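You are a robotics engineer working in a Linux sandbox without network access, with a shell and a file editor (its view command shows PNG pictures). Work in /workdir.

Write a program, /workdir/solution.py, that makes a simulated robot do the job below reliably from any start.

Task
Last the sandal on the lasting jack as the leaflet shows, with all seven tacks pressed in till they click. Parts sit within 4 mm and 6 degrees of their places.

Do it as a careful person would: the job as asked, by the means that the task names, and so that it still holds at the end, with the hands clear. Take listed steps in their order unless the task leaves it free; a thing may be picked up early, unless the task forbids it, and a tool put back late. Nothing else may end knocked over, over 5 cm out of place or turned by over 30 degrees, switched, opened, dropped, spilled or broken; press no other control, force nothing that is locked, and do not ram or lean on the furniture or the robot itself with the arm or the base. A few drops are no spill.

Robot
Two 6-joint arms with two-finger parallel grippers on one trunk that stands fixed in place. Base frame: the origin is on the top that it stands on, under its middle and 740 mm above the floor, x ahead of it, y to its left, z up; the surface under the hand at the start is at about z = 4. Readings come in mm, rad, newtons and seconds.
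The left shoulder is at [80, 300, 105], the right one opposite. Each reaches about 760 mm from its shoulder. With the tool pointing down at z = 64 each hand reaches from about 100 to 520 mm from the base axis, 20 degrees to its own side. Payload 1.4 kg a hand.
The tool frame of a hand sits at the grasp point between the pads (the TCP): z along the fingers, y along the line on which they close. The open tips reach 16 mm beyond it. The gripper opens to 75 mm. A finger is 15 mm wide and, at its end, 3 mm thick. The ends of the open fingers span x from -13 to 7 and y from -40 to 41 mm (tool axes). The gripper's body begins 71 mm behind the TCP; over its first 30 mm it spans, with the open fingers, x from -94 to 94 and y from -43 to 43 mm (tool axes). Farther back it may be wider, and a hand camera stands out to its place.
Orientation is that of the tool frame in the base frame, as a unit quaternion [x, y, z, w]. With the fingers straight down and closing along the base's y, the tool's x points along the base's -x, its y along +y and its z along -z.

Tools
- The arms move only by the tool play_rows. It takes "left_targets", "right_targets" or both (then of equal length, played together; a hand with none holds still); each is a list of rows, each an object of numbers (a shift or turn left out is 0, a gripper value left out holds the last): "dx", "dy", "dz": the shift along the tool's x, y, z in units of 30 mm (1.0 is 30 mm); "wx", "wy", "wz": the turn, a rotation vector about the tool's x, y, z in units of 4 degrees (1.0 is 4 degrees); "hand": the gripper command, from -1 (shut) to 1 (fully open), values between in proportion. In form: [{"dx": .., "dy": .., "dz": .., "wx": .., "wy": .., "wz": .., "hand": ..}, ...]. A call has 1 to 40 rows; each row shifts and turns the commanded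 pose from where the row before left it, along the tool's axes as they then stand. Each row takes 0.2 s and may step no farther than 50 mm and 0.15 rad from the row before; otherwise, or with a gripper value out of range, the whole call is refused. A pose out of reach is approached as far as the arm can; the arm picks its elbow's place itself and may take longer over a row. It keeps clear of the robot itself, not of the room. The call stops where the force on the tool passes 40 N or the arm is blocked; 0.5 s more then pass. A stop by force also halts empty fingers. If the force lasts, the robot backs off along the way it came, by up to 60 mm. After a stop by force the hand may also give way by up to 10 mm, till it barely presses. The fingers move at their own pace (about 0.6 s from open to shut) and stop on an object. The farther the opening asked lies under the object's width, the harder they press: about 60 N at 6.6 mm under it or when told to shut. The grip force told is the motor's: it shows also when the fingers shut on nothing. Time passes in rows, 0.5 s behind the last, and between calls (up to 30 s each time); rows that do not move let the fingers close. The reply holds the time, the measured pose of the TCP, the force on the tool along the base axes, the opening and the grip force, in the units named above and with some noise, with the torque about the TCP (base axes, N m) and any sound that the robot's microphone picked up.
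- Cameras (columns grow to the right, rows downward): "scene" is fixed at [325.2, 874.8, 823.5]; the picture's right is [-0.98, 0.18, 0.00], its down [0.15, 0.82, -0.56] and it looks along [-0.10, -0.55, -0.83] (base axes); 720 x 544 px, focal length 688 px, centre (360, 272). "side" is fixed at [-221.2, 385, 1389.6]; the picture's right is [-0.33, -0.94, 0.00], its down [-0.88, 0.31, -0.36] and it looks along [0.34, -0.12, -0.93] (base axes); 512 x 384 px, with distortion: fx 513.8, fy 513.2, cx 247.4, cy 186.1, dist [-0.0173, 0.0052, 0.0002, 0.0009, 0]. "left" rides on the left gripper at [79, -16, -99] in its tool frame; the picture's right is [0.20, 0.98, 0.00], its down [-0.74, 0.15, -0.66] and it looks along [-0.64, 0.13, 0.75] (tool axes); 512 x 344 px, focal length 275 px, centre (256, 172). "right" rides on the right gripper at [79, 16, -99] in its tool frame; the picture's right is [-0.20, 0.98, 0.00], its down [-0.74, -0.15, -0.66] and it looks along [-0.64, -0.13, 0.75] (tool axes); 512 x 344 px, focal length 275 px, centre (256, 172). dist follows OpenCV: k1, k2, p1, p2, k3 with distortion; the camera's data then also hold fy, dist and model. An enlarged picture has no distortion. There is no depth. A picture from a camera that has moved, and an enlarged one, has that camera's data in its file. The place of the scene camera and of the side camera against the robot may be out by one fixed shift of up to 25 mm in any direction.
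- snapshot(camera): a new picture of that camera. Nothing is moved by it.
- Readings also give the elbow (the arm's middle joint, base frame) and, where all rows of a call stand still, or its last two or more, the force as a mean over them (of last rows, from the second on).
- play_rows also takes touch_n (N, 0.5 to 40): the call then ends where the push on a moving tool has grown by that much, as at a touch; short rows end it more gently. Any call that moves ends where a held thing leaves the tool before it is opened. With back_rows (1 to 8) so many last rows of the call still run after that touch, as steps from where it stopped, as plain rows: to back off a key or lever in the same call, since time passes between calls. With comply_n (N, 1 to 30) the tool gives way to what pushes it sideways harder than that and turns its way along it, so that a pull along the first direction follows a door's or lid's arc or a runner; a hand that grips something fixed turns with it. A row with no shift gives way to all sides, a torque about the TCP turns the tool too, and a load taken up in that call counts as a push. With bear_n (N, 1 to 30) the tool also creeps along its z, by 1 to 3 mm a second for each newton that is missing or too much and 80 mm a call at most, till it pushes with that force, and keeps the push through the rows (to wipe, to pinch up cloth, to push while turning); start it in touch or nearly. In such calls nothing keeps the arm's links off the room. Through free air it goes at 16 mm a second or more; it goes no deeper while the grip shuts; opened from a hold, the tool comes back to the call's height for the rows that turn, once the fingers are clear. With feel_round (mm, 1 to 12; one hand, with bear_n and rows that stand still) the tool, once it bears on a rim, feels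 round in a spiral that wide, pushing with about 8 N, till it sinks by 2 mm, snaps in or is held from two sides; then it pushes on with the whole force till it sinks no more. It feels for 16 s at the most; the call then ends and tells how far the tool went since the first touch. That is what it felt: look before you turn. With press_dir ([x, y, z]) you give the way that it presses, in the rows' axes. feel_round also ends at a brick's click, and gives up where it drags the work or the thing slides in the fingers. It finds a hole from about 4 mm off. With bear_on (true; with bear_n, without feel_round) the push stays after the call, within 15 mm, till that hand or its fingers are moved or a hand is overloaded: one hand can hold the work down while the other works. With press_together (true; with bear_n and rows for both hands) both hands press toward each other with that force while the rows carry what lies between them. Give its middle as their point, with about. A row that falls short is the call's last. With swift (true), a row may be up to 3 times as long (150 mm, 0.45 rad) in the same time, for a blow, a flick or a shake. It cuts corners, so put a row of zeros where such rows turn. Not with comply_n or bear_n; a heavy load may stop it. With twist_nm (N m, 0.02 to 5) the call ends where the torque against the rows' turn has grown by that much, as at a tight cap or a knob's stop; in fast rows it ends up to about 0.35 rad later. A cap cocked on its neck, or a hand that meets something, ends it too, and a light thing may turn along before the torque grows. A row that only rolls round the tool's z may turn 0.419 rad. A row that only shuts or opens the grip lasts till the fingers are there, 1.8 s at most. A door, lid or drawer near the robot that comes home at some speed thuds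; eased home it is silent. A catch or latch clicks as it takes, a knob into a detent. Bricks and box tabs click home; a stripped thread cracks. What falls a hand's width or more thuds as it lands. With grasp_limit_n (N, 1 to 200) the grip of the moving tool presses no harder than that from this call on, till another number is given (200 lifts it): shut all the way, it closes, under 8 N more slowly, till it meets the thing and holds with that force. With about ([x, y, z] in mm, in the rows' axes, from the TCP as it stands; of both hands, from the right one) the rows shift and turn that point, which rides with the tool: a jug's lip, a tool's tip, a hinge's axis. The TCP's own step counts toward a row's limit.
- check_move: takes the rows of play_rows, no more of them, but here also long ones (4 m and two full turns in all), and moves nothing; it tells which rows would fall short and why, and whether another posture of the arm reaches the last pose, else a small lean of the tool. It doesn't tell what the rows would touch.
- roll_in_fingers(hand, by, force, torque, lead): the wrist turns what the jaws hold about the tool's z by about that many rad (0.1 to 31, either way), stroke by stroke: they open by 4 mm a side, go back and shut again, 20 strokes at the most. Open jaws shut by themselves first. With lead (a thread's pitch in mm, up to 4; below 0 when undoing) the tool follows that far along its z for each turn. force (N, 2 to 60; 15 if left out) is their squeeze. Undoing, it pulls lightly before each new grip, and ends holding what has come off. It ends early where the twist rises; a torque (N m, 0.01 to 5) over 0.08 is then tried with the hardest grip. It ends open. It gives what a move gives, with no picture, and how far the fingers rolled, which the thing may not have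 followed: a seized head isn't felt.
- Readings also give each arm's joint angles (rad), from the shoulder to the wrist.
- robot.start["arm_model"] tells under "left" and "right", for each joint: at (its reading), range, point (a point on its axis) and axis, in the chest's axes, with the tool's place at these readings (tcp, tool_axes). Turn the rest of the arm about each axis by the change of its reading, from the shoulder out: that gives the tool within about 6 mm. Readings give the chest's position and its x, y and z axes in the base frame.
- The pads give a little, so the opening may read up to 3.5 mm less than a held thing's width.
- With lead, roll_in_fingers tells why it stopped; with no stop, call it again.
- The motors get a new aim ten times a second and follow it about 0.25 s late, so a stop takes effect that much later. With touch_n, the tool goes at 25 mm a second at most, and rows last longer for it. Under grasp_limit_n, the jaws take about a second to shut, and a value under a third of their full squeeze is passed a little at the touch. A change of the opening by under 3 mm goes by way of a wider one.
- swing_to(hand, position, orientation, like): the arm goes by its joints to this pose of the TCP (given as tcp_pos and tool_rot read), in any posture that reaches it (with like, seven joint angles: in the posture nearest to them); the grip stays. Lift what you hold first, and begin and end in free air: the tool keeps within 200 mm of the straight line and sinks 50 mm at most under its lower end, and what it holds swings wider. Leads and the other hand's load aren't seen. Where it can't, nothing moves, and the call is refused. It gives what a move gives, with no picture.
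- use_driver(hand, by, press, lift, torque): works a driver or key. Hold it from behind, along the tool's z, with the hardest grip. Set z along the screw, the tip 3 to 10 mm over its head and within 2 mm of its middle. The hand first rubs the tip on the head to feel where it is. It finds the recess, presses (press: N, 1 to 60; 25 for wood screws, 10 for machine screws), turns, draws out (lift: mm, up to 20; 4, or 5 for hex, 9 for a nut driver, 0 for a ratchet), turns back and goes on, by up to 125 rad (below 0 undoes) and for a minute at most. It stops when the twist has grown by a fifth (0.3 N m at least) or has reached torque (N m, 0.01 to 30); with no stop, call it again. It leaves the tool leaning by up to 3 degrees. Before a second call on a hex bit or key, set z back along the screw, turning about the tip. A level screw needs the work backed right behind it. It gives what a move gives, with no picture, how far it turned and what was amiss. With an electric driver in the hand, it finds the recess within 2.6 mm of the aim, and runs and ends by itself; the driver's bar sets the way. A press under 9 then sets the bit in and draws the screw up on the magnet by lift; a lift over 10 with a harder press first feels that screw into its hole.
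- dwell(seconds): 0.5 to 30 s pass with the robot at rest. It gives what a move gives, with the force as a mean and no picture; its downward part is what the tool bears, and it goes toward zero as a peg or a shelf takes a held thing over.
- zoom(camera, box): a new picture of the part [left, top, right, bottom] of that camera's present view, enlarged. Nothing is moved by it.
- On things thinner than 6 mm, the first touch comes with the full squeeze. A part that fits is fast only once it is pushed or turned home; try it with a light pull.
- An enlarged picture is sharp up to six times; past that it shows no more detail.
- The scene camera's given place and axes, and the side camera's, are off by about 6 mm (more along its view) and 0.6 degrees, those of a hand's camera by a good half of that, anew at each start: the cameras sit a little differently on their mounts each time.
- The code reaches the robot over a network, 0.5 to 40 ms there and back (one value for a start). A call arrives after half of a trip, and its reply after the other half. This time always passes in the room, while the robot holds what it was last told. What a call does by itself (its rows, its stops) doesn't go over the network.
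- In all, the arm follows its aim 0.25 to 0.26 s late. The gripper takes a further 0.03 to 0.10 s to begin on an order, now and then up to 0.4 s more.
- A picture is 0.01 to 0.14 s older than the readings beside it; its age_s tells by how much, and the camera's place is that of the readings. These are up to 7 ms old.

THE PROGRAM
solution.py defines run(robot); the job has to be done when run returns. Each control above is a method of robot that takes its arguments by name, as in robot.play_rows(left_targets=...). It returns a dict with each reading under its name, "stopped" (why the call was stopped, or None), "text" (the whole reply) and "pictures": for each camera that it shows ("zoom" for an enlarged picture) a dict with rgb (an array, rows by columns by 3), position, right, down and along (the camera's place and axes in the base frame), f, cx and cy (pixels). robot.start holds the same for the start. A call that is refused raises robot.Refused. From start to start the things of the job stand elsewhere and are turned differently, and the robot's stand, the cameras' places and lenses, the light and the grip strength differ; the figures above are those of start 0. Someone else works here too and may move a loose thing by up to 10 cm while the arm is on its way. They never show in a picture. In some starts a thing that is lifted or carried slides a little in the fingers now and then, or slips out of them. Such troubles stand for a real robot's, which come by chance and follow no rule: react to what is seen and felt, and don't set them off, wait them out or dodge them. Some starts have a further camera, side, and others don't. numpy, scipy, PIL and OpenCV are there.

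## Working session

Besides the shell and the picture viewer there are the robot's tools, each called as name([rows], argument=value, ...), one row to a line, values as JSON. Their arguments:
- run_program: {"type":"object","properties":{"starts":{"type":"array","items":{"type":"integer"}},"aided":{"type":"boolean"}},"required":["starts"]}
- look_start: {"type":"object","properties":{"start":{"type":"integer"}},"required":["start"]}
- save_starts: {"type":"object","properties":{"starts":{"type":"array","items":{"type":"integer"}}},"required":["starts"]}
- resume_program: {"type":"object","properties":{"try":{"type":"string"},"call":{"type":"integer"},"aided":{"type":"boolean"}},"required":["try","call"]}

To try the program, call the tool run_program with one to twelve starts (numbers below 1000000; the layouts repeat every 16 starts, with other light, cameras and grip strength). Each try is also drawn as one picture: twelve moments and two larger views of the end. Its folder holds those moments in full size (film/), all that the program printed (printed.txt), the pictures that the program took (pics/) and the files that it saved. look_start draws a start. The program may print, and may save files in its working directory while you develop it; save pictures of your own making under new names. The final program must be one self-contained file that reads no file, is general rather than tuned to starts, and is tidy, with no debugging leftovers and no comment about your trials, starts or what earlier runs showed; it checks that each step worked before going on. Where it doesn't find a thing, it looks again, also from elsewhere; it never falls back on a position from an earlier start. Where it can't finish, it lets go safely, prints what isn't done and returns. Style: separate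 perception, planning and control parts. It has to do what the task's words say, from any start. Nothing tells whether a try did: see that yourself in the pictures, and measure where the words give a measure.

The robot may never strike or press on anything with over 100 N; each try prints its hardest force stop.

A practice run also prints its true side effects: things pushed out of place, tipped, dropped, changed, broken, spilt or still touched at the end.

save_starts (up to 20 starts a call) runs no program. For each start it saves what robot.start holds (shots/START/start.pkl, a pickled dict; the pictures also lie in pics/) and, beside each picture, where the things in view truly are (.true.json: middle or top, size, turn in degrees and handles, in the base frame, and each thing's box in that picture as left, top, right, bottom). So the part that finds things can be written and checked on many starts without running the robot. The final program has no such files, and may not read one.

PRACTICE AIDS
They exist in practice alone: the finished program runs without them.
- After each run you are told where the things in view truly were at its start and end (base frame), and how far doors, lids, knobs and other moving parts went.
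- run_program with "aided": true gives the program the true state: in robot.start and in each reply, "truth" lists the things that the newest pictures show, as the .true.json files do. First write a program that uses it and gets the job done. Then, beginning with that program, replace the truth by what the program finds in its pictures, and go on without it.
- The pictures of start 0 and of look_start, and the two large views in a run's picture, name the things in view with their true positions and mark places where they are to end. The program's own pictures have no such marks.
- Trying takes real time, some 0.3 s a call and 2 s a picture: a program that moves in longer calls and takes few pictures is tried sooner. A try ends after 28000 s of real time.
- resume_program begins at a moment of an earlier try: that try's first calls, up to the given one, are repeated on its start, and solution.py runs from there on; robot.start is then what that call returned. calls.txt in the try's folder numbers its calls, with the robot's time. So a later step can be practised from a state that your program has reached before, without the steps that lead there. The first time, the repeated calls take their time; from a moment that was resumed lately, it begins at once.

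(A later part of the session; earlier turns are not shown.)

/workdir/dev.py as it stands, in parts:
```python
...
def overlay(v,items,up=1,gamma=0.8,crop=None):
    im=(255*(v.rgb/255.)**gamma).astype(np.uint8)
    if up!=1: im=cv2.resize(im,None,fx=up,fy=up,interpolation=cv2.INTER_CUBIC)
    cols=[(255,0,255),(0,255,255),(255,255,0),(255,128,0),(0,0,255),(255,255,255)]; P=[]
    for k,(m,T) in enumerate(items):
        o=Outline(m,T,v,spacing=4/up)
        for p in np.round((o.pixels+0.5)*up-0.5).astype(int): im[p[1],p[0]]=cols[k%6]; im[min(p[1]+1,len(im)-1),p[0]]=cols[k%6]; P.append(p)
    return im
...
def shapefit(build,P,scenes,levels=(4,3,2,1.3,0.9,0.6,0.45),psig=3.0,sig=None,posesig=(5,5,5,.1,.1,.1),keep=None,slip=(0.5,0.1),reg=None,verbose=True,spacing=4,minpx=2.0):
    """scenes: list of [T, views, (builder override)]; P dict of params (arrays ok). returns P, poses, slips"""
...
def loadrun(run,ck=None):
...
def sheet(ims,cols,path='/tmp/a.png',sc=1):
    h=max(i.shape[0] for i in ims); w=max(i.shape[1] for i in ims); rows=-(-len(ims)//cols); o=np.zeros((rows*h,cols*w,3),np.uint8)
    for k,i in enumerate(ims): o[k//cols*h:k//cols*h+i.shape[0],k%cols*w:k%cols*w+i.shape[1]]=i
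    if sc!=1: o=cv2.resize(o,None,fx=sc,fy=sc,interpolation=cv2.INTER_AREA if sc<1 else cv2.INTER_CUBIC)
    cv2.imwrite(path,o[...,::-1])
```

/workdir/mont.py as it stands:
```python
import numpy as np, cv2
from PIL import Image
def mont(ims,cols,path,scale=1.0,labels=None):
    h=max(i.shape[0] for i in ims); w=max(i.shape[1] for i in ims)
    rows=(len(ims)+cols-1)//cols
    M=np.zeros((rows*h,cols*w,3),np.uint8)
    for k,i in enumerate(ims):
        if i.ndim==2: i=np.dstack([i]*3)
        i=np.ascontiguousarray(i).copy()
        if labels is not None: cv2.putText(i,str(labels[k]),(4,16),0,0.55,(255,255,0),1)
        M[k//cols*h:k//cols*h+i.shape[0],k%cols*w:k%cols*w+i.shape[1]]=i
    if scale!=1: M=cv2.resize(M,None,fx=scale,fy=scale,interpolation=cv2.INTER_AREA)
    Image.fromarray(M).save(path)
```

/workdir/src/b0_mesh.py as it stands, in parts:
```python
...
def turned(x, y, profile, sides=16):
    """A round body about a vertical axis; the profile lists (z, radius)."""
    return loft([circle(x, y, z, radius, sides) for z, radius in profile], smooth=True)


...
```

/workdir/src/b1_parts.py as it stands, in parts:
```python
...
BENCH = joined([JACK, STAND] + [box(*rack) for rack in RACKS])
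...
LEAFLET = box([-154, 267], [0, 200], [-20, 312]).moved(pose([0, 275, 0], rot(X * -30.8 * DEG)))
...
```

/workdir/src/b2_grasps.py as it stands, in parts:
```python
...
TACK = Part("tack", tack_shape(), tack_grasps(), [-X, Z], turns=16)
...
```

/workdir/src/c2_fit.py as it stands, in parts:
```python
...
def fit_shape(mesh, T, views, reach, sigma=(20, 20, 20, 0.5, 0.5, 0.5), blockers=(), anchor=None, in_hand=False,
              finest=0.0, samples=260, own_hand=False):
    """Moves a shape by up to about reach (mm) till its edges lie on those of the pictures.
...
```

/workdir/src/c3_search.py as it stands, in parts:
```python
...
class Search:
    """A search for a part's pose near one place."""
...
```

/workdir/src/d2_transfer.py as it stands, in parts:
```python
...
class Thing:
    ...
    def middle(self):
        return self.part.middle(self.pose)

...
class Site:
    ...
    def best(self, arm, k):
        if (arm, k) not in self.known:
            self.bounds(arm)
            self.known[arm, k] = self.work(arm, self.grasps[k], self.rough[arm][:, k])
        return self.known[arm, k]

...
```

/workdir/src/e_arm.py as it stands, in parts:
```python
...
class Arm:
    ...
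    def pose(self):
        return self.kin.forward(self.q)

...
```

```bash
cd /workdir; cat src/c2_fit.py; cat dev.py | cut -c1-200
```

```text
# ======================================================================
# Perception: fitting a shape's edges to pictures
# ======================================================================

def tones(view, blur):
    """Brightness and two hue channels, scaled so that shadows count less than changes of colour."""
    blur = 2 ** round(math.log2(max(blur, 0.7) / 0.7)) * 0.7
    if blur not in view.cache:
        rgb = cv2.GaussianBlur(view.rgb.astype(np.float32), (0, 0), blur)
        r, g, b = cv2.split(rgb)
        total = r + g + b + 60
        view.cache[blur] = cv2.merge([np.sqrt(total) * 5, (r - g) * 420 / total, (r + g - 2 * b) * 170 / total])
    return view.cache[blur]


def covered(points, triangles, slack):
    """Which points lie behind one of the triangles; all in the camera's frame."""
    triangles = triangles[(triangles[:, :, 2] > 5).all(1)]
    if not len(triangles) or not len(points):
        return np.zeros(len(points), bool)
    flat, corners = points[:, :2] / points[:, 2:], triangles[..., :2] / triangles[..., 2:]
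    volume = np.linalg.det(triangles)
    near = ((corners.max(1) > flat.min(0)) & (corners.min(1) < flat.max(0))).all(1) & (volume < -1e-3)
    shares = points.astype(np.float32) @ np.linalg.inv(triangles[near]).transpose(2, 1, 0).astype(np.float32)
    within = shares.min(0) > 1e-5
    return (within & (shares.sum(0) > 1 + slack / points[:, 2:])).any(1)


class Outline:
    """Points along those edges of a posed shape that a view shows."""

    def __init__(self, mesh, T, view, blockers=(), spacing=5.0, own_hand=False):
        to_camera = inv(view.pose) @ T
        eye = inv(to_camera)[:3, 3]
        ends, sides, crease = mesh.edges
        facing = np.einsum("eki,ei->ek", sides, unit(eye - mesh.points[ends[:, 0]]))
        rim = (facing[:, 0] > 0) != (facing[:, 1] > 0)
        corners = apply(to_camera, mesh.points)
        use = (rim | crease & (facing.min(1) > 0.12)) & (corners[ends, 2] > 10).all(1)
        ends, rim, outward = ends[use], rim[use], sides[use].sum(1)
        pixels = view.f * corners[ends, :2] / corners[ends, 2:]
        run = pixels[:, 1] - pixels[:, 0]
        reach = np.cumsum(np.r_[0, np.linalg.norm(run, axis=1)])
        marks = np.arange(spacing / 2, reach[-1], spacing)
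        edge = np.searchsorted(reach, marks) - 1
        share = ((marks - reach[edge]) / (reach[edge + 1] - reach[edge]))[:, None]
        c = corners[ends[edge, 0]] * (1 - share) + corners[ends[edge, 1]] * share
        normals = unit(run[edge] @ np.array([[0, -1], [1, 0]]))
        beyond = c + 0.1 * outward[edge] @ to_camera[:3, :3].T
        normals *= np.where(((beyond[:, :2] / beyond[:, 2:] - c[:, :2] / c[:, 2:]) * normals).sum(1) < 0, -1, 1)[:, None]
        pixels = view.f * c[:, :2] / c[:, 2:] + view.centre
        keep = np.ones(len(c), bool)
        keep[covered(c, corners[mesh.faces], 0.6)] = False
        self.possible = int(keep.sum())
        keep &= view.inside(pixels, 2)
        for other, where in list(blockers) + ([] if own_hand else view.blockers()):
            if other is not mesh:
                keep[keep] = ~covered(c[keep], apply(inv(view.pose) @ where, other.points)[other.faces], 1.0)
        self.ends, self.share, self.rim = ends[edge][keep], share[keep], rim[edge][keep]
        self.pixels, self.normals, self.depth = pixels[keep], normals[keep], c[keep, 2]
        self.points = self.on(mesh)

    def on(self, mesh):
        return mesh.points[self.ends[:, 0]] * (1 - self.share) + mesh.points[self.ends[:, 1]] * self.share

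    def profiles(self, view, reach):
        """Offsets along the normals, and how strong an edge of the picture is at each (0 to 1, at peaks only)."""
        step = max(0.5, reach / 12)
        offsets = np.arange(-round(reach / step) - 2, round(reach / step) + 3) * step
        image, along = tones(view, step), self.normals @ np.array([[0, 1], [-1, 0]])
        line = self.pixels[:, None] + offsets[:, None] * self.normals[:, None]
        strip = sum(cv2.remap(image, (line + k * max(step, 1.2) * along[:, None]).astype(np.float32), None,
                              cv2.INTER_LINEAR, borderMode=cv2.BORDER_REPLICATE) for k in (-1, 0, 1)) / 3
        slope = np.linalg.norm(strip[:, 2:] - strip[:, :-2], axis=2) * max(step, 1.0) ** 0.7 / step
        left, middle, right = slope[:, :-2], slope[:, 1:-1], slope[:, 2:]
        peak = (middle >= left) & (middle > right)
        where = offsets[2:-2] + step * np.where(peak, 0.5 * (left - right) / np.minimum(left - 2 * middle + right, -1e-6), 0)
        strength = middle ** 2 / (middle ** 2 + 5.0 ** 2) * (middle / (slope.max(1, keepdims=True) + 1e-6)) ** 0.7
        return where, strength * peak


def pull_to_edges(where, strength, moved, sigma):
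    """For outline points that have moved so far: the distance to their edges, and a weight."""
    apart = moved[:, None] - where
    odds = strength * np.exp(-0.5 * (apart / sigma) ** 2)
    total = odds.sum(1)
    return (odds * apart).sum(1) / (total + 1e-9), total / (total + 0.12), odds.max(1)


class Fit:
    """A shape's pose, the share of its outline that the pictures confirm, how many whole outlines they show, and the covariance."""

    def __init__(self, T, support=0.0, seen=0.0, covariance=None):
        self.pose, self.support, self.seen, self.merit = T, support, seen, support
        self.covariance = np.eye(6) * 1e4 if covariance is None else covariance

    def doubt(self, points):
        """The largest standard deviation (mm) in the place of any of these points of the shape."""
        J = np.concatenate([np.tile(np.eye(3), (len(points), 1, 1)), np.cross(np.asarray(points)[:, None], np.eye(3))], 2)
        return math.sqrt(np.linalg.eigvalsh(J @ self.covariance @ np.swapaxes(J, 1, 2)).max())


def fit_shape(mesh, T, views, reach, sigma=(20, 20, 20, 0.5, 0.5, 0.5), blockers=(), anchor=None, in_hand=False,
              finest=0.0, samples=260, own_hand=False):
    """Moves a shape by up to about reach (mm) till its edges lie on those of the pictures.

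    sigma tells how far it may stray from the anchor pose along and about the base axes. The result
    holds for the arm as it stood in the last view; earlier stands may be a little off. For a shape
    that is in the hand, poses and axes are those of the tool frame.
    """
    anchor = T if anchor is None else anchor
    frames = [v.tool if in_hand else np.eye(4) for v in views]
    stand_of = {v: 0 if in_hand else v.stand for v in views}
    stands = list(dict.fromkeys(stand_of[v] for v in views[::-1]))
    unknowns = 6 * len(stands)
    slips = np.zeros((len(stands), 6))
    centre = (mesh.points.min(0) + mesh.points.max(0)) / 2
    extent = np.ptp(mesh.points, axis=0).max()
    scales = [v.f / max(np.linalg.norm(apply(F @ T, centre) - v.pose[:3, 3]), 30) for v, F in zip(views, frames)]
    floor = max(finest, 2.5 / max(scales))
    levels = list(np.geomspace(max(reach, floor), floor, int(math.log(max(reach / floor, 1)) / 0.6) + 2))
    for level in levels:
        found = []
        for view, F, scale in zip(views, frames, scales):
            k = stands.index(stand_of[view])
            spacing = max(2.5, min(extent * scale, 500) * 5 / samples)
            outline = Outline(mesh, F @ T @ twist(slips[k]), view, blockers, spacing, own_hand)
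            if len(outline.points) > 3:
                pixels = max(level * scale, 2.5)
                found.append((view, F, k, outline, pixels) + outline.profiles(view, pixels * 1.3))
        if not found:
            return Fit(T)
        for narrow in (0.55, 0.42, 0.32):
            H, pull, good, count = np.zeros((unknowns, unknowns)), np.zeros(unknowns), 0.0, 0
            for view, F, k, outline, pixels, where, strength in found:
                to_camera = inv(view.pose) @ F @ T @ twist(slips[k])
                c = apply(to_camera, outline.points)
                flat = c[:, :2] / c[:, 2:]
                moved = ((view.f * flat + view.centre - outline.pixels) * outline.normals).sum(1)
                miss, weight, best = pull_to_edges(where, strength, moved, narrow * pixels)
                push = view.f / c[:, 2:] * np.c_[outline.normals, -(outline.normals * flat).sum(1)] @ to_camera[:3, :3]
                J = np.zeros((len(c), unknowns))
                J[:, :6] = J[:, 6 * k:6 * k + 6] = np.c_[push, np.cross(outline.points, push)]
                weight = weight / (narrow * pixels * 1.5) ** 2
                H += (J.T * weight) @ J
                pull += (J.T * weight) @ miss
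                good, count = good + np.minimum(best * 2, 1).sum(), count + len(c)
            R = T[:3, :3]
            J = np.block([[R, R @ np.cross(centre, np.eye(3))], [np.zeros((3, 3)), R]]) / np.array(sigma)[:, None]
            stray = np.r_[apply(T, centre) - apply(anchor, centre), rotvec(R @ anchor[:3, :3].T)] / sigma
            H[:6, :6] += J.T @ J
            pull[:6] += J.T @ stray
            stiffness = np.tile(1 / np.array([0.6] * 3 + [0.12 * DEG] * 3) ** 2, len(stands) - 1)
            H[6:, 6:] += np.diag(stiffness)
            pull[6:] += stiffness * slips[1:].ravel()
            step = -np.linalg.solve(H, pull)
            T = T @ twist(step[:6])
            slips[1:] += step[6:].reshape(-1, 6)
    seen = sum(len(f[3].points) / max(f[3].possible, 1) for f in found)
    return Fit(T, good / count, seen, np.linalg.inv(H)[:6, :6])
import pickle,sys,time,os
import numpy as np
from mont import mont
import glob
_src=''.join(open(f).read() for f in sorted(glob.glob('/workdir/src/*.py'))); open('/tmp/all_%d.py'%os.getuid(),'w').write(_src); exec(compile(_src,'/tmp/all_%d.py'%os.getuid(),'exec'))
np.set_printoptions(suppress=True,precision=2,linewidth=170)
def load(run):
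    D=pickle.load(open(f'/workdir/runs/{run}/log.pkl','rb')); M=pickle.load(open('/workdir/exp/masks.pkl','rb'))
    C={h:Calibration(Kinematics(D['model'][h],np.array([0,0,105.])),M[h+'C']) for h in('left','right')}
    for h in C: C[h].values=D['cal'][h]
    V={}
    for l in D['log']:
        v=View(l['pic'],C[l['arm']],l['head'],l['opening'],stand=tuple(l['q'])); v.arm=l['arm']; v.other=l.get('other'); V.setdefault(l['tag'],[]).append(v)
    return V,C
def ortho(v,T,xr,yr,sc=4,step=10,gamma=0.7):
    """plane z=0 of frame T; x to the right, y up"""
    xs=np.arange(xr[0],xr[1],1/sc); ys=np.arange(yr[1],yr[0],-1/sc)
    G=np.stack(list(np.meshgrid(xs,ys))+[np.zeros((len(ys),len(xs)))],-1)
    p=v.project(apply(T,G)).astype(np.float32)
    im=cv2.remap(v.rgb,p[...,0],p[...,1],cv2.INTER_CUBIC); im=(255*(im/255.)**gamma).astype(np.uint8)
    o=im.copy()
    for x in range(int(np.ceil(xr[0]/step))*step,int(xr[1])+1,step):
        u=int(round((x-xr[0])*sc)); cv2.line(o,(u,0),(u,len(ys)),(255,255,0) if x==0 else (255,255,255),1)
        if x%(2*step)==0: cv2.putText(im,str(x),(u+1,len(ys)-3),0,0.35,(255,255,0),1); cv2.putText(o,str(x),(u+1,len(ys)-3),0,0.35,(255,255,0),1)
    for y in range(int(np.ceil(yr[0]/step))*step,int(yr[1])+1,step):
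        u=int(round((yr[1]-y)*sc)); cv2.line(o,(0,u),(len(xs),u),(255,255,0) if y==0 else (255,255,255),1)
        if y%(2*step)==0: cv2.putText(im,str(y),(1,u-2),0,0.35,(255,255,0),1); cv2.putText(o,str(y),(1,u-2),0,0.35,(255,255,0),1)
    return cv2.addWeighted(im,0.7,o,0.3,0)
def plane(o,x,y): return pose(o,np.column_stack([x,y,np.cross(x,y)]))

def overlay(v,items,up=1,gamma=0.8,crop=None):
    im=(255*(v.rgb/255.)**gamma).astype(np.uint8)
    if up!=1: im=cv2.resize(im,None,fx=up,fy=up,interpolation=cv2.INTER_CUBIC)
    cols=[(255,0,255),(0,255,255),(255,255,0),(255,128,0),(0,0,255),(255,255,255)]; P=[]
    for k,(m,T) in enumerate(items):
        o=Outline(m,T,v,spacing=4/up)
        for p in np.round((o.pixels+0.5)*up-0.5).astype(int): im[p[1],p[0]]=cols[k%6]; im[min(p[1]+1,len(im)-1),p[0]]=cols[k%6]; P.append(p)
    return im
def tri(views,pix):
    return nearest_point(np.array([v.pose[:3,3] for v in views]),np.array([v.rays(p) for v,p in zip(views,pix)]))
def shapefit(build,P,scenes,levels=(4,3,2,1.3,0.9,0.6,0.45),psig=3.0,sig=None,posesig=(5,5,5,.1,.1,.1),keep=None,slip=(0.5,0.1),reg=None,verbose=True,spacing=4,minpx=2.0):
    """scenes: list of [T, views, (builder override)]; P dict of params (arrays ok). returns P, poses, slips"""
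    keys=list(P); shp={k:np.shape(P[k]) for k in keys}
    x=np.concatenate([np.ravel(P[k]).astype(float) for k in keys]); x0=x.copy()
    ps=np.concatenate([np.full(np.size(P[k]),1.0)*np.ravel((sig or {}).get(k,psig)) for k in keys])
    def un(x):
        o={};i=0
        for k in keys:
            n=int(np.prod(shp[k])); o[k]=x[i:i+n].reshape(shp[k]) if shp[k] else x[i]; i+=n
        return o
    Ts=[s[0].copy() for s in scenes]; T0=[t.copy() for t in Ts]
    VV=[(si,v) for si,s in enumerate(scenes) for v in s[1]]
    st=list(dict.fromkeys((si,v.stand) for si,v in VV)); slips=np.zeros((len(st),6))
    n=len(x); N=n+6*len(Ts)+6*len(st)
    for level in levels:
        found=[]; xs=x.copy(); memo={}
        for si,v in VV:
            ar=getattr(v,'args',())
            if ar not in memo: m0=build(un(x),*ar); memo[ar]=m0,np.array([(build(un(x+0.01*np.eye(n)[i]),*ar).points-m0.points)/0.01 for i in range(n)])
            m0,D=memo[ar]
            k=st.index((si,v.stand)); T=Ts[si]@twist(slips[k])
            o=Outline(m0,T,v,scenes[si][2] if len(scenes[si])>2 else (),spacing=spacing)
            if keep:
                kk=keep(o,v)
                for a in('ends','share','rim','pixels','normals','depth','points'): setattr(o,a,getattr(o,a)[kk])
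            if len(o.points)<5: continue
            px=max(level*v.f/np.median(o.depth),minpx)
            found.append((si,v,k,o,px,D[:,o.ends[:,0]]*(1-o.share)+D[:,o.ends[:,1]]*o.share)+o.profiles(v,px*1.3))
        for narrow in (.55,.45,.38,.32):
            H=np.zeros((N,N)); g=np.zeros(N); good=cnt=0; ms=[]
            for si,v,k,o,px,Dp,where,strength in found:
                tc=inv(v.pose)@Ts[si]@twist(slips[k]); pts=o.points+np.einsum('i,ipk->pk',x-xs,Dp); c=apply(tc,pts); flat=c[:,:2]/c[:,2:]
                moved=((v.f*flat+v.centre-o.pixels)*o.normals).sum(1)
                miss,w,best=pull_to_edges(where,strength,moved,narrow*px)
                push=v.f/c[:,2:]*np.c_[o.normals,-(o.normals*flat).sum(1)]@tc[:3,:3]
                J=np.zeros((len(c),N)); J[:,:n]=np.einsum('pk,ipk->pi',push,Dp); J6=np.c_[push,np.cross(pts,push)]
                J[:,n+6*si:n+6*si+6]=J6; j=n+6*len(Ts)+6*k; J[:,j:j+6]=J6
                ms+=list((miss*c[:,2]/v.f)[w>0.6]); w=w/(narrow*px*1.5)**2; H+=(J.T*w)@J; g+=(J.T*w)@miss; good+=np.minimum(best*2,1).sum(); cnt+=len(c)
            pw=np.r_[1/ps**2,np.tile(1/np.array(posesig)**2,len(Ts)),np.tile(1/np.array([slip[0]+.3]*3+[slip[1]*DEG]*3)**2,len(st))]
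            pr=np.r_[x-x0,np.concatenate([np.r_[(inv(a)@b)[:3,3],rotvec(inv(a)@b)] for a,b in zip(T0,Ts)]),slips.ravel()]
            H+=np.diag(pw); g+=pw*pr
            if reg:
                r0=reg(un(x)); Jr=np.array([(reg(un(x+0.01*np.eye(n)[i]))-r0)/0.01 for i in range(n)]).T; H[:n,:n]+=Jr.T@Jr; g[:n]+=Jr.T@r0
            d=-np.linalg.solve(H,g); x=x+d[:n]
            for i in range(len(Ts)): Ts[i]=Ts[i]@twist(d[n+6*i:n+6*i+6])
            slips+=d[n+6*len(Ts):].reshape(-1,6)
    sd=un(np.sqrt(np.diag(np.linalg.inv(H)))[:n]); P=un(x)
    if verbose:
        print('support %.2f rms %.3f slips'%(good/cnt,np.std(ms)),slips[:,:3].std(0))
        print('; '.join(f'{k}={np.round(P[k],2).tolist()}'+('?' if np.max(sd[k])>0.4 else '') for k in keys))
        for T in Ts: print('pose',T[:3,3],Rotation.from_matrix(T[:3,:3]).as_euler('xyz',degrees=True))
    return P,Ts,{(si,id(v)):Ts[si]@twist(slips[st.index((si,v.stand))]) for si,v in VV}

def perview(m,T,vs,tries=(([0,0,0],1.5),([0,0,0],3),([0,0,0],6)),sigma=(4,4,4,.02,.02,.02)):
    sc=[]
    for v in vs:
        f=max([fit_shape(m,T@twist(np.r_[d,0,0,0]),[v],r,sigma=sigma,anchor=T) for d,r in tries],key=lambda f:f.support)
        print(round(f.support,2),(inv(T)@f.pose)[:3,3],end='; '); sc.append([f.pose,[v]])
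    print(); return sc
def showP(P): print('; '.join(f'{k}={np.round(P[k],2).tolist()}' for k in P))
def gam(v): return (255*(v.rgb/255.)**0.75).astype(np.uint8)

def say(*a): print(*a)
def keep_view(*a): pass
def draw(*a): pass
def checkpoint(*a): pass
def dpose(A, B):
    D = inv(A) @ B
    return '%s %s' % (np.round(D[:3, 3], 1), np.round(rotvec(D) / DEG, 1))
class Fake:
    class Refused(Exception): pass
    def __init__(s,n):
        s.start=pickle.load(open(f'/workdir/shots/{n}/start.pkl','rb')); s.r=dict(s.start); s.calls=0; s.rows=0
        s.T={h:pose(s.start[h+'_tcp_pos'],Rotation.from_quat(s.start[h+'_tool_rot']).as_matrix()) for h in('left','right')}
        s.M={h:inv(s.T[h])@told_pose(s.start['pictures'][h]) for h in s.T}
    def play_rows(s,**kw):
        s.calls+=1
        for h in s.T:
            for r in kw.get(h+'_targets',[]):
                v=np.array([r[k] for k in("dx","dy","dz","wx","wy","wz")])*([30]*3+[4*DEG]*3); s.rows+=1
                assert np.linalg.norm(v[:3])<50 and np.linalg.norm(v[3:])<0.15,v
                s.T[h]=s.T[h]@twist(v)
                if 'hand' in r: s.r[h+'_opening']=(r['hand']+1)*37.5
            s.r[h+'_tcp_pos']=s.T[h][:3,3]; s.r[h+'_tool_rot']=Rotation.from_matrix(s.T[h][:3,:3]).as_quat()
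        s.r['stopped']=None; s.r['text']=''
        return s.r
    def snapshot(s,camera):
        s.calls+=1; C=s.T[camera]@s.M[camera]
        return dict(pictures={camera:dict(s.start['pictures'][camera],position=C[:3,3],right=C[:3,0],down=C[:3,1],along=C[:3,2])})
    def zoom(s,camera,box): return dict(pictures={'zoom':s.snapshot(camera)['pictures'][camera]})
def loadrun(run,ck=None):
    d=f'/workdir/sv/{run}' if isinstance(run,int) else f'/workdir/runs/{run}'
    S=pickle.load(open(f'{d}/ck/{ck}.pkl' if ck else sorted(glob.glob(d+'/ck/*.pkl'))[-1],'rb'))
    class R: start={}
    g=dict(globals()); g['_STATE']={}
    w=open('/workdir/devwrap.py').read(); exec(w[w.index('def restore'):w.index('def run(')],g)
    job=g['restore'](R(),S); A={a.name:a for a in job.arms}; V=[]
    with open(d+'/views.pkl','rb') as f:
        while True:
            try: r=pickle.load(f)
            except EOFError: break
            T=r['told']; pic=dict(f=r['f'],cx=r['centre'][0]+.5,cy=r['centre'][1]+.5,rgb=cv2.imdecode(np.frombuffer(r['png'],np.uint8),1),position=T[:3,3],right=T[:3,0],down=T[:3,1],along=T[:3,2])
            ld=r['load'] and (next(p for p in PARTS if p.name==r['load'][0]).mesh,r['load'][1])
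            v=View(pic,A[r['arm']].calibration,r['heading'],r['opening'],r['stand'],ld); v.call=r['call']; v.truth=r['truth']; V.append(v)
    return job,V
def sheet(ims,cols,path='/tmp/a.png',sc=1):
    h=max(i.shape[0] for i in ims); w=max(i.shape[1] for i in ims); rows=-(-len(ims)//cols); o=np.zeros((rows*h,cols*w,3),np.uint8)
    for k,i in enumerate(ims): o[k//cols*h:k//cols*h+i.shape[0],k%cols*w:k%cols*w+i.shape[1]]=i
    if sc!=1: o=cv2.resize(o,None,fx=sc,fy=sc,interpolation=cv2.INTER_AREA if sc<1 else cv2.INTER_CUBIC)
    cv2.imwrite(path,o[...,::-1])
```

```bash
cd /workdir; python - <<'E'
import cv2,glob,numpy as np
from dev import sheet
fs=sorted(glob.glob('runs/014_start2/o/*.jpg'))
sheet([cv2.imread(f)[...,::-1] for f in fs],2)
E
tail -n 14 runs/014_start2/calls.txt | cut -c1-260; ls runs/014_start2/film runs/014_start2/pics | tail -n 30
```

```text
75 179.3 s play_rows
76 183.8 s play_rows
77 183.8 s zoom
78 185.4 s play_rows
79 185.4 s zoom
80 187.0 s play_rows
81 188.5 s play_rows
82 189.2 s play_rows
83 190.1 s play_rows
84 192.0 s play_rows
85 196.4 s play_rows
86 196.4 s zoom
87 201.8 s play_rows
88 201.8 s zoom
066_zoom.json
066_zoom.png
068_left.json
068_left.png
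071_left.json
071_left.png
074_zoom.json
074_zoom.png
076_zoom.json
076_zoom.png
078_zoom.json
078_zoom.png
081_zoom.json
081_zoom.png
083_zoom.json
083_zoom.png
085_zoom.json
085_zoom.png
088_left.json
088_left.png
092_right.json
092_right.png
096_zoom.json
096_zoom.png
098_zoom.json
098_zoom.png
106_zoom.json
106_zoom.png
109_zoom.json
109_zoom.png
```

View /tmp/a.png

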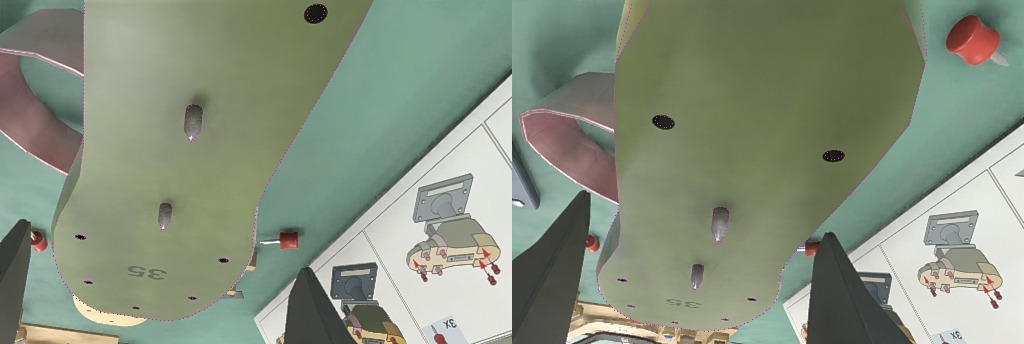

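View /workdir/runs/014_start2/film.png

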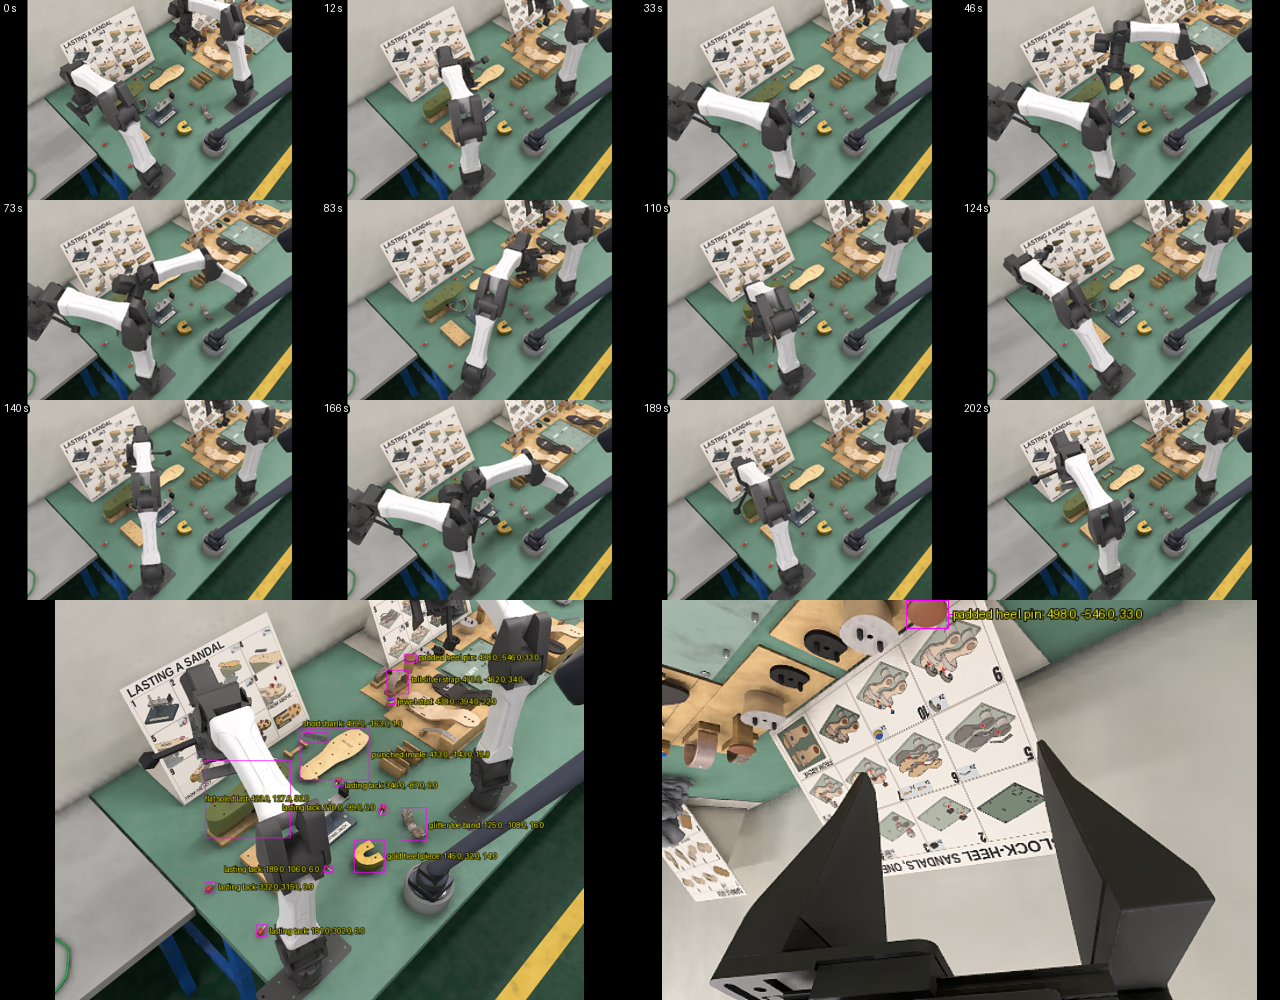

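```bash
cd /workdir; cat src/c3_search.py
```

```text
# ======================================================================
# Perception: finding things by their colour and their edges
# ======================================================================

HUES = {    # the logarithms of red and of blue over green, less those of the bench; then their spreads
    None: (0, 0, 0.06, 0.05), JACK_PART: (0.16, 0.21, 0.05, 0.05), LAST: (0.2, -0.33, 0.06, 0.11),
    INSOLE_PART: (0.4, -0.15, 0.08, 0.07), SHANK_PART: (0.24, 0.12, 0.05, 0.05), VAMP: (0.44, 0.09, 0.15, 0.06),
    BAND: (0.35, 0.04, 0.05, 0.05), HEEL: (0.42, -0.52, 0.12, 0.18), TACK: (1.2, 0.02, 0.4, 0.14)}
GREY_PARTS = {SHANK_PART, VAMP, BAND}
SURE = 0.8      # the merit of a fit that needs no further look


def hues(view):
    if "hues" not in view.cache:
        light = np.log(cv2.GaussianBlur(view.rgb.astype(np.float32), (0, 0), 0.6) + 4)
        view.cache["hues"] = light[..., [0, 2]] - light[..., 1:2]
    return view.cache["hues"]


def bench_hue(views):
    """The commonest green in one camera's pictures."""
    samples = np.concatenate([hues(v)[::3, ::3][~hand_mask(v)[::3, ::3]] for v in views])
    counts, reds, blues = np.histogram2d(*samples.T, bins=60, range=((-0.7, -0.1), (-0.5, 0.1)))
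    r, b = np.unravel_index(ndimage.gaussian_filter(counts, 2).argmax(), counts.shape)
    return np.median(samples[np.abs(samples - [reds[r], blues[b]]).max(1) < 0.06], 0)


def likeness(view, part):
    """For each pixel, how like a part's colour it is (0 to 1); None stands for the bench."""
    if ("like", part) not in view.cache:
        hue = np.float32(HUES[part])
        off = (((hues(view) - view.calibration.bench_hue - hue[:2]) / hue[2:]) ** 2).sum(2)
        view.cache["like", part] = (1 / (1 + (off / 2.5) ** 2)).astype(np.float16)
    return view.cache["like", part].astype(np.float32)


def open_sight(view):
    """The pixels that look down past the hand."""
    if "sight" not in view.cache:
        pixels = np.stack(np.meshgrid(*map(np.arange, view.size)), -1)
        view.cache["sight"] = (view.rays(pixels)[..., 2] < -0.25) & ~hand_mask(view, 2.0)
    return view.cache["sight"]


def sight_past(view, ignored):
    """The pixels in open sight that none of these posed shapes covers."""
    sight = open_sight(view)
    for mesh, T in ignored:
        if (mesh, T.tobytes()) not in view.cache:
            view.cache[mesh, T.tobytes()] = cv2.dilate(silhouette(view, mesh, T).astype(np.uint8), np.ones((7, 7))) == 0
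        sight = sight & view.cache[mesh, T.tobytes()]
    return sight


class Block:
    """A grid of points in space, along the axes of a frame."""

    def __init__(self, frame, low, high, cell):
        self.frame = frame @ pose(low) @ np.diag(np.r_[np.broadcast_to(cell, 3), 1])
        self.shape, self.cell = np.ceil((np.array(high) - low) / cell).astype(int) + 1, np.min(cell)

    def spread(self, view, image):
        """A picture's values at the points (z, y, x)."""
        lens = np.array([[view.f, 0, view.centre[0]], [0, view.f, view.centre[1]], [0, 0, 1]])
        P = lens @ (inv(view.pose) @ self.frame)[:3]
        return np.array([cv2.warpPerspective(image, np.c_[P[:, :2], P[:, 3] + z * P[:, 2]], self.shape[:2].tolist(),
                                             flags=cv2.INTER_LINEAR | cv2.WARP_INVERSE_MAP) for z in range(self.shape[2])])

    def votes(self, views, part, ignored):
        """How far the pictures agree that each point has a part's colour (1), another's (-0.25) or the bench's (-1)."""
        total = 0
        for view in views:
            vote = 1.25 * likeness(view, part) - 0.25 - 0.75 * likeness(view, None)
            total = total + self.spread(view, cv2.merge([vote, np.ones_like(vote)]) * sight_past(view, ignored)[..., None])
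        return total[..., 0] / (total[..., 1] + 0.5)

    def at(self, values, points):
        index = np.clip(apply(np.linalg.inv(self.frame), points) + 0.5, 0, self.shape - 1).astype(int)
        return values[index[..., 2], index[..., 1], index[..., 0]]

    def points(self):
        return apply(self.frame, np.moveaxis(np.indices(self.shape[::-1])[::-1], 0, -1))


def blobs(part, views, ignored, block, count):
    """The places where the pictures agree best on a spot of a part's colour and about its size."""
    size = {TACK: 3, SHANK_PART: 6, VAMP: 18, BAND: 10, HEEL: 12}.get(part, 22) / block.cell
    votes, points = np.maximum(block.votes(views, part, ignored), 0), block.points()
    score = np.array([cv2.GaussianBlur(v, (0, 0), size) - 0.8 * cv2.GaussianBlur(v, (0, 0), 3 * size) for v in votes])
    places = []
    while len(places) < count and score.max() > 0.02:
        places.append(points[np.unravel_index(score.argmax(), score.shape)])
        score[:, np.linalg.norm(points[0, ..., :2] - places[-1][:2], axis=-1) < max(0.8 * part.radius, 16)] = 0
    return places


def best_views(views, middle, radius, count):
    """Those views that show most of a place, and largest."""
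    def merit(view):
        pixels = view.project(middle + compass(8) * radius * 0.6)
        column, row = np.round(pixels[view.inside(pixels, 2)]).astype(int).T
        away = view.pose[:3, 3] - middle
        return open_sight(view)[row, column].sum() ** 2 * away[2] / (away @ away) * math.sqrt(view.f)

    return [view for view in sorted(views, key=merit, reverse=True)[:count] if merit(view) > 0]


def edge_field(view, pixels):
    """The edges of a picture, spread over about so many pixels; each as a number whose angle is twice its direction."""
    level = 2 ** (round(2 * math.log2(max(pixels, 1.0))) / 2)
    if ("edges", level) not in view.cache:
        blur = max(level / 3, 0.7)
        image = tones(view, blur)
        gx, gy = (cv2.Sobel(image, cv2.CV_32F, *order, scale=max(blur, 1.0) ** 0.7 / 8) for order in ((1, 0), (0, 1)))
        xx, xy, yy = ((a * b).sum(2) for a, b in ((gx, gx), (gx, gy), (gy, gy)))
        weight = ~hand_mask(view) / (xx + yy + 2.5 ** 2)
        field = cv2.GaussianBlur(cv2.merge([(xx - yy) * weight, 2 * xy * weight]), (0, 0), 0.6 * level)
        view.cache["edges", level] = np.pad(field, ((1, 1), (1, 1), (0, 0))).view(np.complex64)[..., 0]
    return view.cache["edges", level]


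def edge_scores(mesh, T, middle, shifts, view, tolerance):
    """How well a shape's outline lies on a picture's edges after each of these shifts."""
    scale = view.f / np.linalg.norm(middle - view.pose[:3, 3])
    outline = Outline(mesh, T, view, spacing=max(2.0, 1.2 * tolerance * scale), own_hand=True)
    field = edge_field(view, tolerance * scale)
    moved = (view.project(middle + shifts) - view.project(middle))[:, None] + outline.pixels
    column, row = np.moveaxis(np.clip(moved + 1.5, 0, view.size + 1).astype(int), -1, 0)
    normals = (outline.normals[:, 0] - 1j * outline.normals[:, 1]) ** 2
    return (field[row, column] @ normals).real / (outline.possible + 12)


class Search:
    """A search for a part's pose near one place."""

    def __init__(self, part, middle, views, ignored=(), blockers=()):
        self.part, self.middle, self.blockers = part, middle, blockers
        self.views = best_views(views, middle, part.radius, 7)
        self.spread, self.step = max(0.45 * part.radius, 8.4), max(part.radius / 15, 1.2)
        reach = part.radius + self.spread
        self.block = Block(pose(), (middle - reach).clip([-1e4, -1e4, -2]), middle + reach, 0.8 * self.step)
        self.votes = self.block.votes(self.views, part, ignored) if self.views else None

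    def colour(self, poses):
        return self.block.at(self.votes, carried(poses, self.part.tinted)).mean(-1)

    def resting(self):
        """Likely poses among those in which the part lies still on something level."""
        part, found = self.part, []
        steps = np.arange(-self.spread, self.spread + 0.1, self.step)
        for rest in part.rests:
            level = max(self.middle[2] - part.middle(rest)[2], 0)
            heights = [0] if part is JACK_PART else np.unique(np.r_[0, np.maximum(level + self.step * np.arange(-3, 4, 1.5), 0)])
            shifts = np.stack(np.meshgrid(steps, steps, heights), -1).reshape(-1, 3)
            count = 1 if part is TACK and abs(rest[2, 2]) > 0.9 else int(2.6 * part.radius / self.step)
            for yaw in np.arange(count // (2 if part is SHANK_PART else 1)) * 2 * math.pi / count:
                T = pose(rotation=rot(Z * yaw)) @ rest
                T = shifted(T, (self.middle - apply(T, part.tinted.mean(0))) * [1, 1, 0])
                colours = self.colour(shifted(T, shifts)) + 0.03 * (shifts[:, 2] == 0)
                best = np.argsort(-colours)[:40]
                found.append((colours[best[0]], T, shifts[best], colours[best]))
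        poses = []
        for _, T, shifts, colours in sorted(found, key=lambda item: -item[0])[:36]:
            edges = np.mean([edge_scores(part.mesh, T, part.middle(T), shifts, v, self.step) for v in self.views[:3]], 0)
            poses.append(((colours + 3 * edges).max(), shifted(T, shifts[(colours + 3 * edges).argmax()])))
        return [T for _, T in sorted(poses, key=lambda item: -item[0])]

    def tumbled(self):
        """Likely poses among all, for a part that leans on something."""
        part, rng, count = self.part, np.random.default_rng(0), 2500
        poses = shifted(np.eye(4), self.middle + rng.normal(0, self.spread / 2, (count, 3)))
        poses[:, :3, :3] = Rotation.random(count, random_state=rng).as_matrix()
        to_middle = pose(-part.centre)
        scores = self.colour(poses @ to_middle)
        for k, size in enumerate(np.geomspace(0.3, 0.03, 60)):
            tried = shifted(poses, rng.normal(0, 0.6 * size * part.radius, (len(poses), 3)))
            tried[:, :3, :3] = Rotation.from_rotvec(rng.normal(0, size, (len(poses), 3))).as_matrix() @ poses[:, :3, :3]
            tried[:, 2, 3] -= np.minimum(carried(tried @ to_middle, part.corners)[..., 2].min(1), 0)
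            new = self.colour(tried @ to_middle)
            poses[new > scores], scores = tried[new > scores], np.maximum(new, scores)
            order = np.argsort(-scores)[:max(int(len(poses) * 0.955), 150)]
            poses, scores = poses[order], scores[order]
        return list(poses @ to_middle)

    def fitted(self, T, sigma, rarity=0.0):
        fit = fit_shape(self.part.mesh, T, self.views[:5], 2 * self.step, sigma, self.blockers, samples=160)
        rarity += 0.07 * (self.part is TACK and T[2, 2] < -0.9)
        fit.merit = fit.support + 0.5 * min(self.colour(fit.pose), 0.7) - 0.25 - 0.3 * max(1.6 - fit.seen, 0) - rarity
        return fit

    def best(self, expected=()):
        """The best fit; its merit is near 1 where both the edges and the colour are right."""
        if not self.views:
            return Fit(np.eye(4))
        starts = list(expected) + distinct(self.part, self.resting(), 14 if self.part is TACK else 6)
        fits = [self.fitted(T, (10, 10, 3, 0.02, 0.02, 0.3)) for T in starts]
        if max(fit.merit for fit in fits) < 0.9 and self.part not in (TACK, JACK_PART):
            starts = [max(fits, key=lambda fit: fit.merit).pose] + distinct(self.part, self.tumbled(), 8)
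            fits += [self.fitted(T, (10, 10, 10, 0.3, 0.3, 0.3), 0.04) for T in starts]
        return max(fits, key=lambda fit: fit.merit)


def distinct(part, poses, count):
    chosen = []
    for T in poses:
        if len(chosen) < count and all(gap(T, other @ turn)[1] > 0.3 for other in chosen for turn in part.turns):
            chosen.append(T)
    return chosen


def shade(part, T, view):
    """How far one picture shows a part's colour (1) rather than the bench's (-1) where the posed part should be."""
    points = apply(T, part.tinted)
    pixels = view.project(points)
    column, row = np.round(pixels[view.inside(pixels)]).astype(int).T
    clear = ~hand_mask(view)[row, column]
    return (likeness(view, part) - likeness(view, None))[row, column][clear].sum() / (clear.sum() + 3)


def spun_like(T, other):
    """A round part's pose, turned about its own axis till it is nearest to the other pose."""
    x = T[:3, :3].T @ other[:3, 0]
    return T @ pose(rotation=rot(Z * math.atan2(x[1], x[0])))


def squeezed(in_hand, planned):
    """Where shutting fingers leave a part: as planned, but for where it was in the plane of the pads."""
    change = in_hand @ inv(planned)
    return twist(np.r_[change[:3, 3] * [1, 0, 1], rotvec(change) * [0, 1, 0]]) @ planned


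def find_jack(views):
    """The jack's fit, refined on all of the furniture around it."""
    block = Block(pose(), [60, -520, 8], [560, 520, 8], 4.0)
    places = blobs(JACK_PART, views, (), block, 3)
    best = max((Search(JACK_PART, place + 35 * Z, views).best() for place in places), key=lambda fit: fit.merit, default=Fit(pose()))
    loose = (20, 20, 20, 0.1, 0.1, 0.1)
    best.pose = fit_shape(BENCH, fit_shape(JACK, best.pose, views, 3, loose).pose, views, 3, loose, samples=600).pose
    return best


def work_block(jack, top, cell):
    return Block(jack, np.r_[WORK_AREA[0], 2], np.r_[WORK_AREA[1], top], cell)


def find_parts(part, views, jack, known, count, ignored, rejected):
    """Fits for so many parts of one kind on the bench, apart from the known (part, pose) pairs; the best first."""
    same = [other.middle(T) for other, T in known if other is part]
    blockers = [(JACK, jack)] + [(other.mesh, T) for other, T in known if other is LAST]
    alike = [(other.mesh, T) for other, T in known if other is part or {other, part} <= GREY_PARTS]
    block = work_block(jack, {LAST: 80, INSOLE_PART: 26}.get(part, 32), (3, 3, 13) if part is LAST else (3, 3, 5))
    expected = [jack @ LAST_ON_STAND] if part is LAST else []
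    fits = []
    for place in blobs(part, views, ignored + alike, block, count + 3 + len(rejected)):
        if sum(fit.merit > SURE for fit in fits) < count:
            near = [T for T in expected if np.linalg.norm(part.middle(T) - place) < 0.7 * part.radius]
            fit = Search(part, place, views, ignored + alike, blockers).best(near)
            say("  found", part.name, place.round(), part.middle(fit.pose).round(), round(fit.support, 2), round(fit.merit, 2))  #D
            fit.merit -= 0.25 * sum(np.linalg.norm(part.middle(fit.pose) - middle) < part.radius for middle in rejected)
            if all(np.linalg.norm(part.middle(fit.pose) - middle) > 9 for middle in same):
                fits.append(fit)
                same += [part.middle(fit.pose)] if fit.merit > SURE else []
    return sorted(fits, key=lambda fit: -fit.merit)[:count]


def blind_spot(views, jack, explained, visited, hunting):
    """The place that the pictures show least, and how badly (0 to 1). In a hunt, only bare bench counts as shown."""
    block = Block(jack, [-333, -235, 2], [378, 270, 2], 6.0)
    points, shown = block.points()[0], 0
    for view in views:
        sharp = np.minimum(view.f / np.linalg.norm(points - view.pose[:3, 3], axis=-1) / 0.6, 1) ** 2
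        shown = shown + sharp * block.spread(view, open_sight(view) * (likeness(view, None) if hunting else np.float32(1)))[0]
    lack = np.maximum(1 - shown / (1.2 if hunting else 2.5), 0) * (cKDTree(explained[:, :2]).query(points[..., :2])[0] > 5)
    lack = cv2.GaussianBlur(lack, (0, 0), 3 if hunting else 7, borderType=cv2.BORDER_CONSTANT) + 0.02
    for place in visited:
        lack *= 1 - 0.8 * np.exp(-((points - place)[..., :2] ** 2).sum(-1) / 90 ** 2)
    return points[np.unravel_index(lack.argmax(), lack.shape)], lack.max()
```

```bash
cd /workdir; python - <<'E'
from dev import *
job,V=loadrun('014_start2')
C={v.call:v for v in V}
print(list(C))
ims=[]
for cs,m in (((43,45),[519,-39,4]),((47,49),[189,299,7]),((51,53),[515,157,4])):
    vs=[C[c] for c in cs]
    fit=Search(TACK,np.array(m,float),vs,[(LEAFLET,job.scene.jack)],[(BENCH,job.scene.jack)]).best(())
    print(fit.support,fit.merit,TACK.middle(fit.pose),[v.f/np.linalg.norm(v.pose[:3,3]-m) for v in vs])
    ims+=[overlay(v,[(TACK.mesh,fit.pose)]) for v in vs]
sheet(ims,3)
E
```

```text
[5, 7, 9, 11, 13, 15, 17, 19, 22, 24, 26, 28, 30, 32, 34, 36, 38, 41, 43, 45, 47, 49, 51, 53, 55, 57, 59, 61, 63, 65, 67, 69, 71, 74, 77, 79, 86, 88]
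0.7091828050768768 0.6207717868245041 [519.88 -39.23   4.  ] [np.float64(4.815300128692079), np.float64(4.789989386612828)]
0.6881244721262262 0.6148693504183099 [189.26 299.15   5.  ] [np.float64(4.9003241590207685), np.float64(4.933887075693959)]
0.6533001010204686 0.6259748731638326 [513.14 158.8    2.32] [np.float64(4.848732672131172), np.float64(4.873436804181011)]
```

View /tmp/a.png

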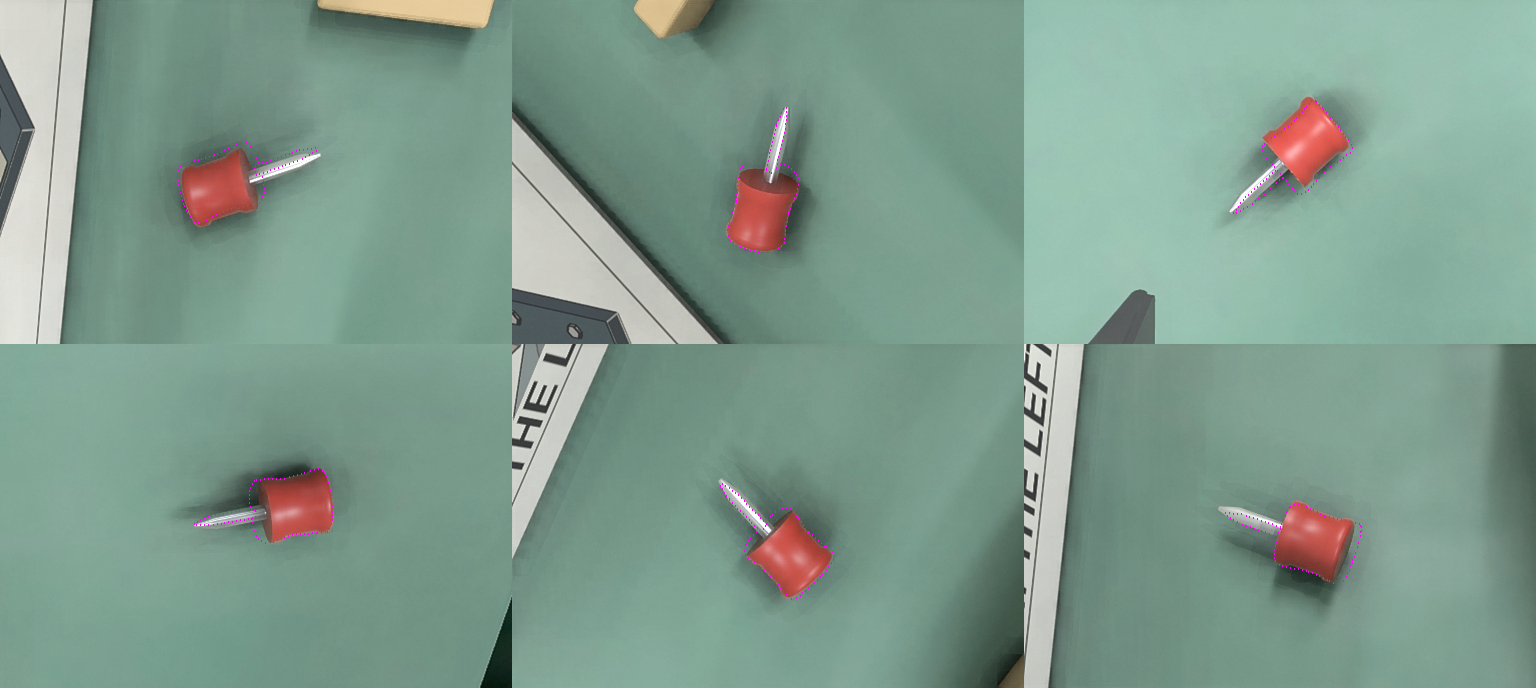

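```bash
cd /workdir; cat > m_tack.py <<'E'
from dev import *
job,V=loadrun('014_start2')
C={v.call:v for v in V}
def build(P):
    h=P['h']
    head=turned(0,0,list(zip(np.array([0,0.07,0.25,0.5,0.75,0.92,1])*h,P['r'])),24)
    return head+turned(0,0,[(-P['L'],0.15),(-P['L']+P['c'],P['pr']),(0,P['pr'])],8)
P=dict(h=12.5,r=np.array([6,5.9,5.4,5.2,5.5,5.9,5.6]),L=13.5,c=3.4,pr=1.1)
m=build(P); sc=[]
for cs,mm in (((43,45,59,61,63,65),[519,-39,4]),((47,49),[189,299,7]),((51,53),[515,157,4])):
    vs=[C[c] for c in cs]
    T=Search(TACK,np.array(mm,float),vs).best(()).pose@pose([0,0,1.2])
    for v in vs:
        f=max([fit_shape(m,T@pose(d),[v],2.5,(3,3,1,.02,.02,.2)) for d in ([0,0,0],[0,0,1],[0,0,-1])],key=lambda f:f.support); sc.append([f.pose,[v]]); print(round(f.support,2),end=' ')
P,Ts,_=shapefit(build,P,sc,levels=(1.2,0.9,0.7,0.5,0.4),posesig=(1.5,1.5,1.5,.05,.05,.05),spacing=3)
sheet([cv2.resize(overlay(s[1][0],[(build(P),T)])[70:280,130:400],None,fx=1.4,fy=1.4) for s,T in zip(sc,Ts)],4)
E
python - < m_tack.py | grep -v ^pose
```

```text
0.81 0.76 0.79 0.79 0.81 0.8 0.82 0.85 0.83 0.82 support 0.88 rms 0.091 slips [0.39 0.12 0.12]
h=12.06; r=[5.9, 6.02, 5.56, 5.35, 5.47, 6.03, 5.39]; L=13.94; c=4.29; pr=1.37
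```

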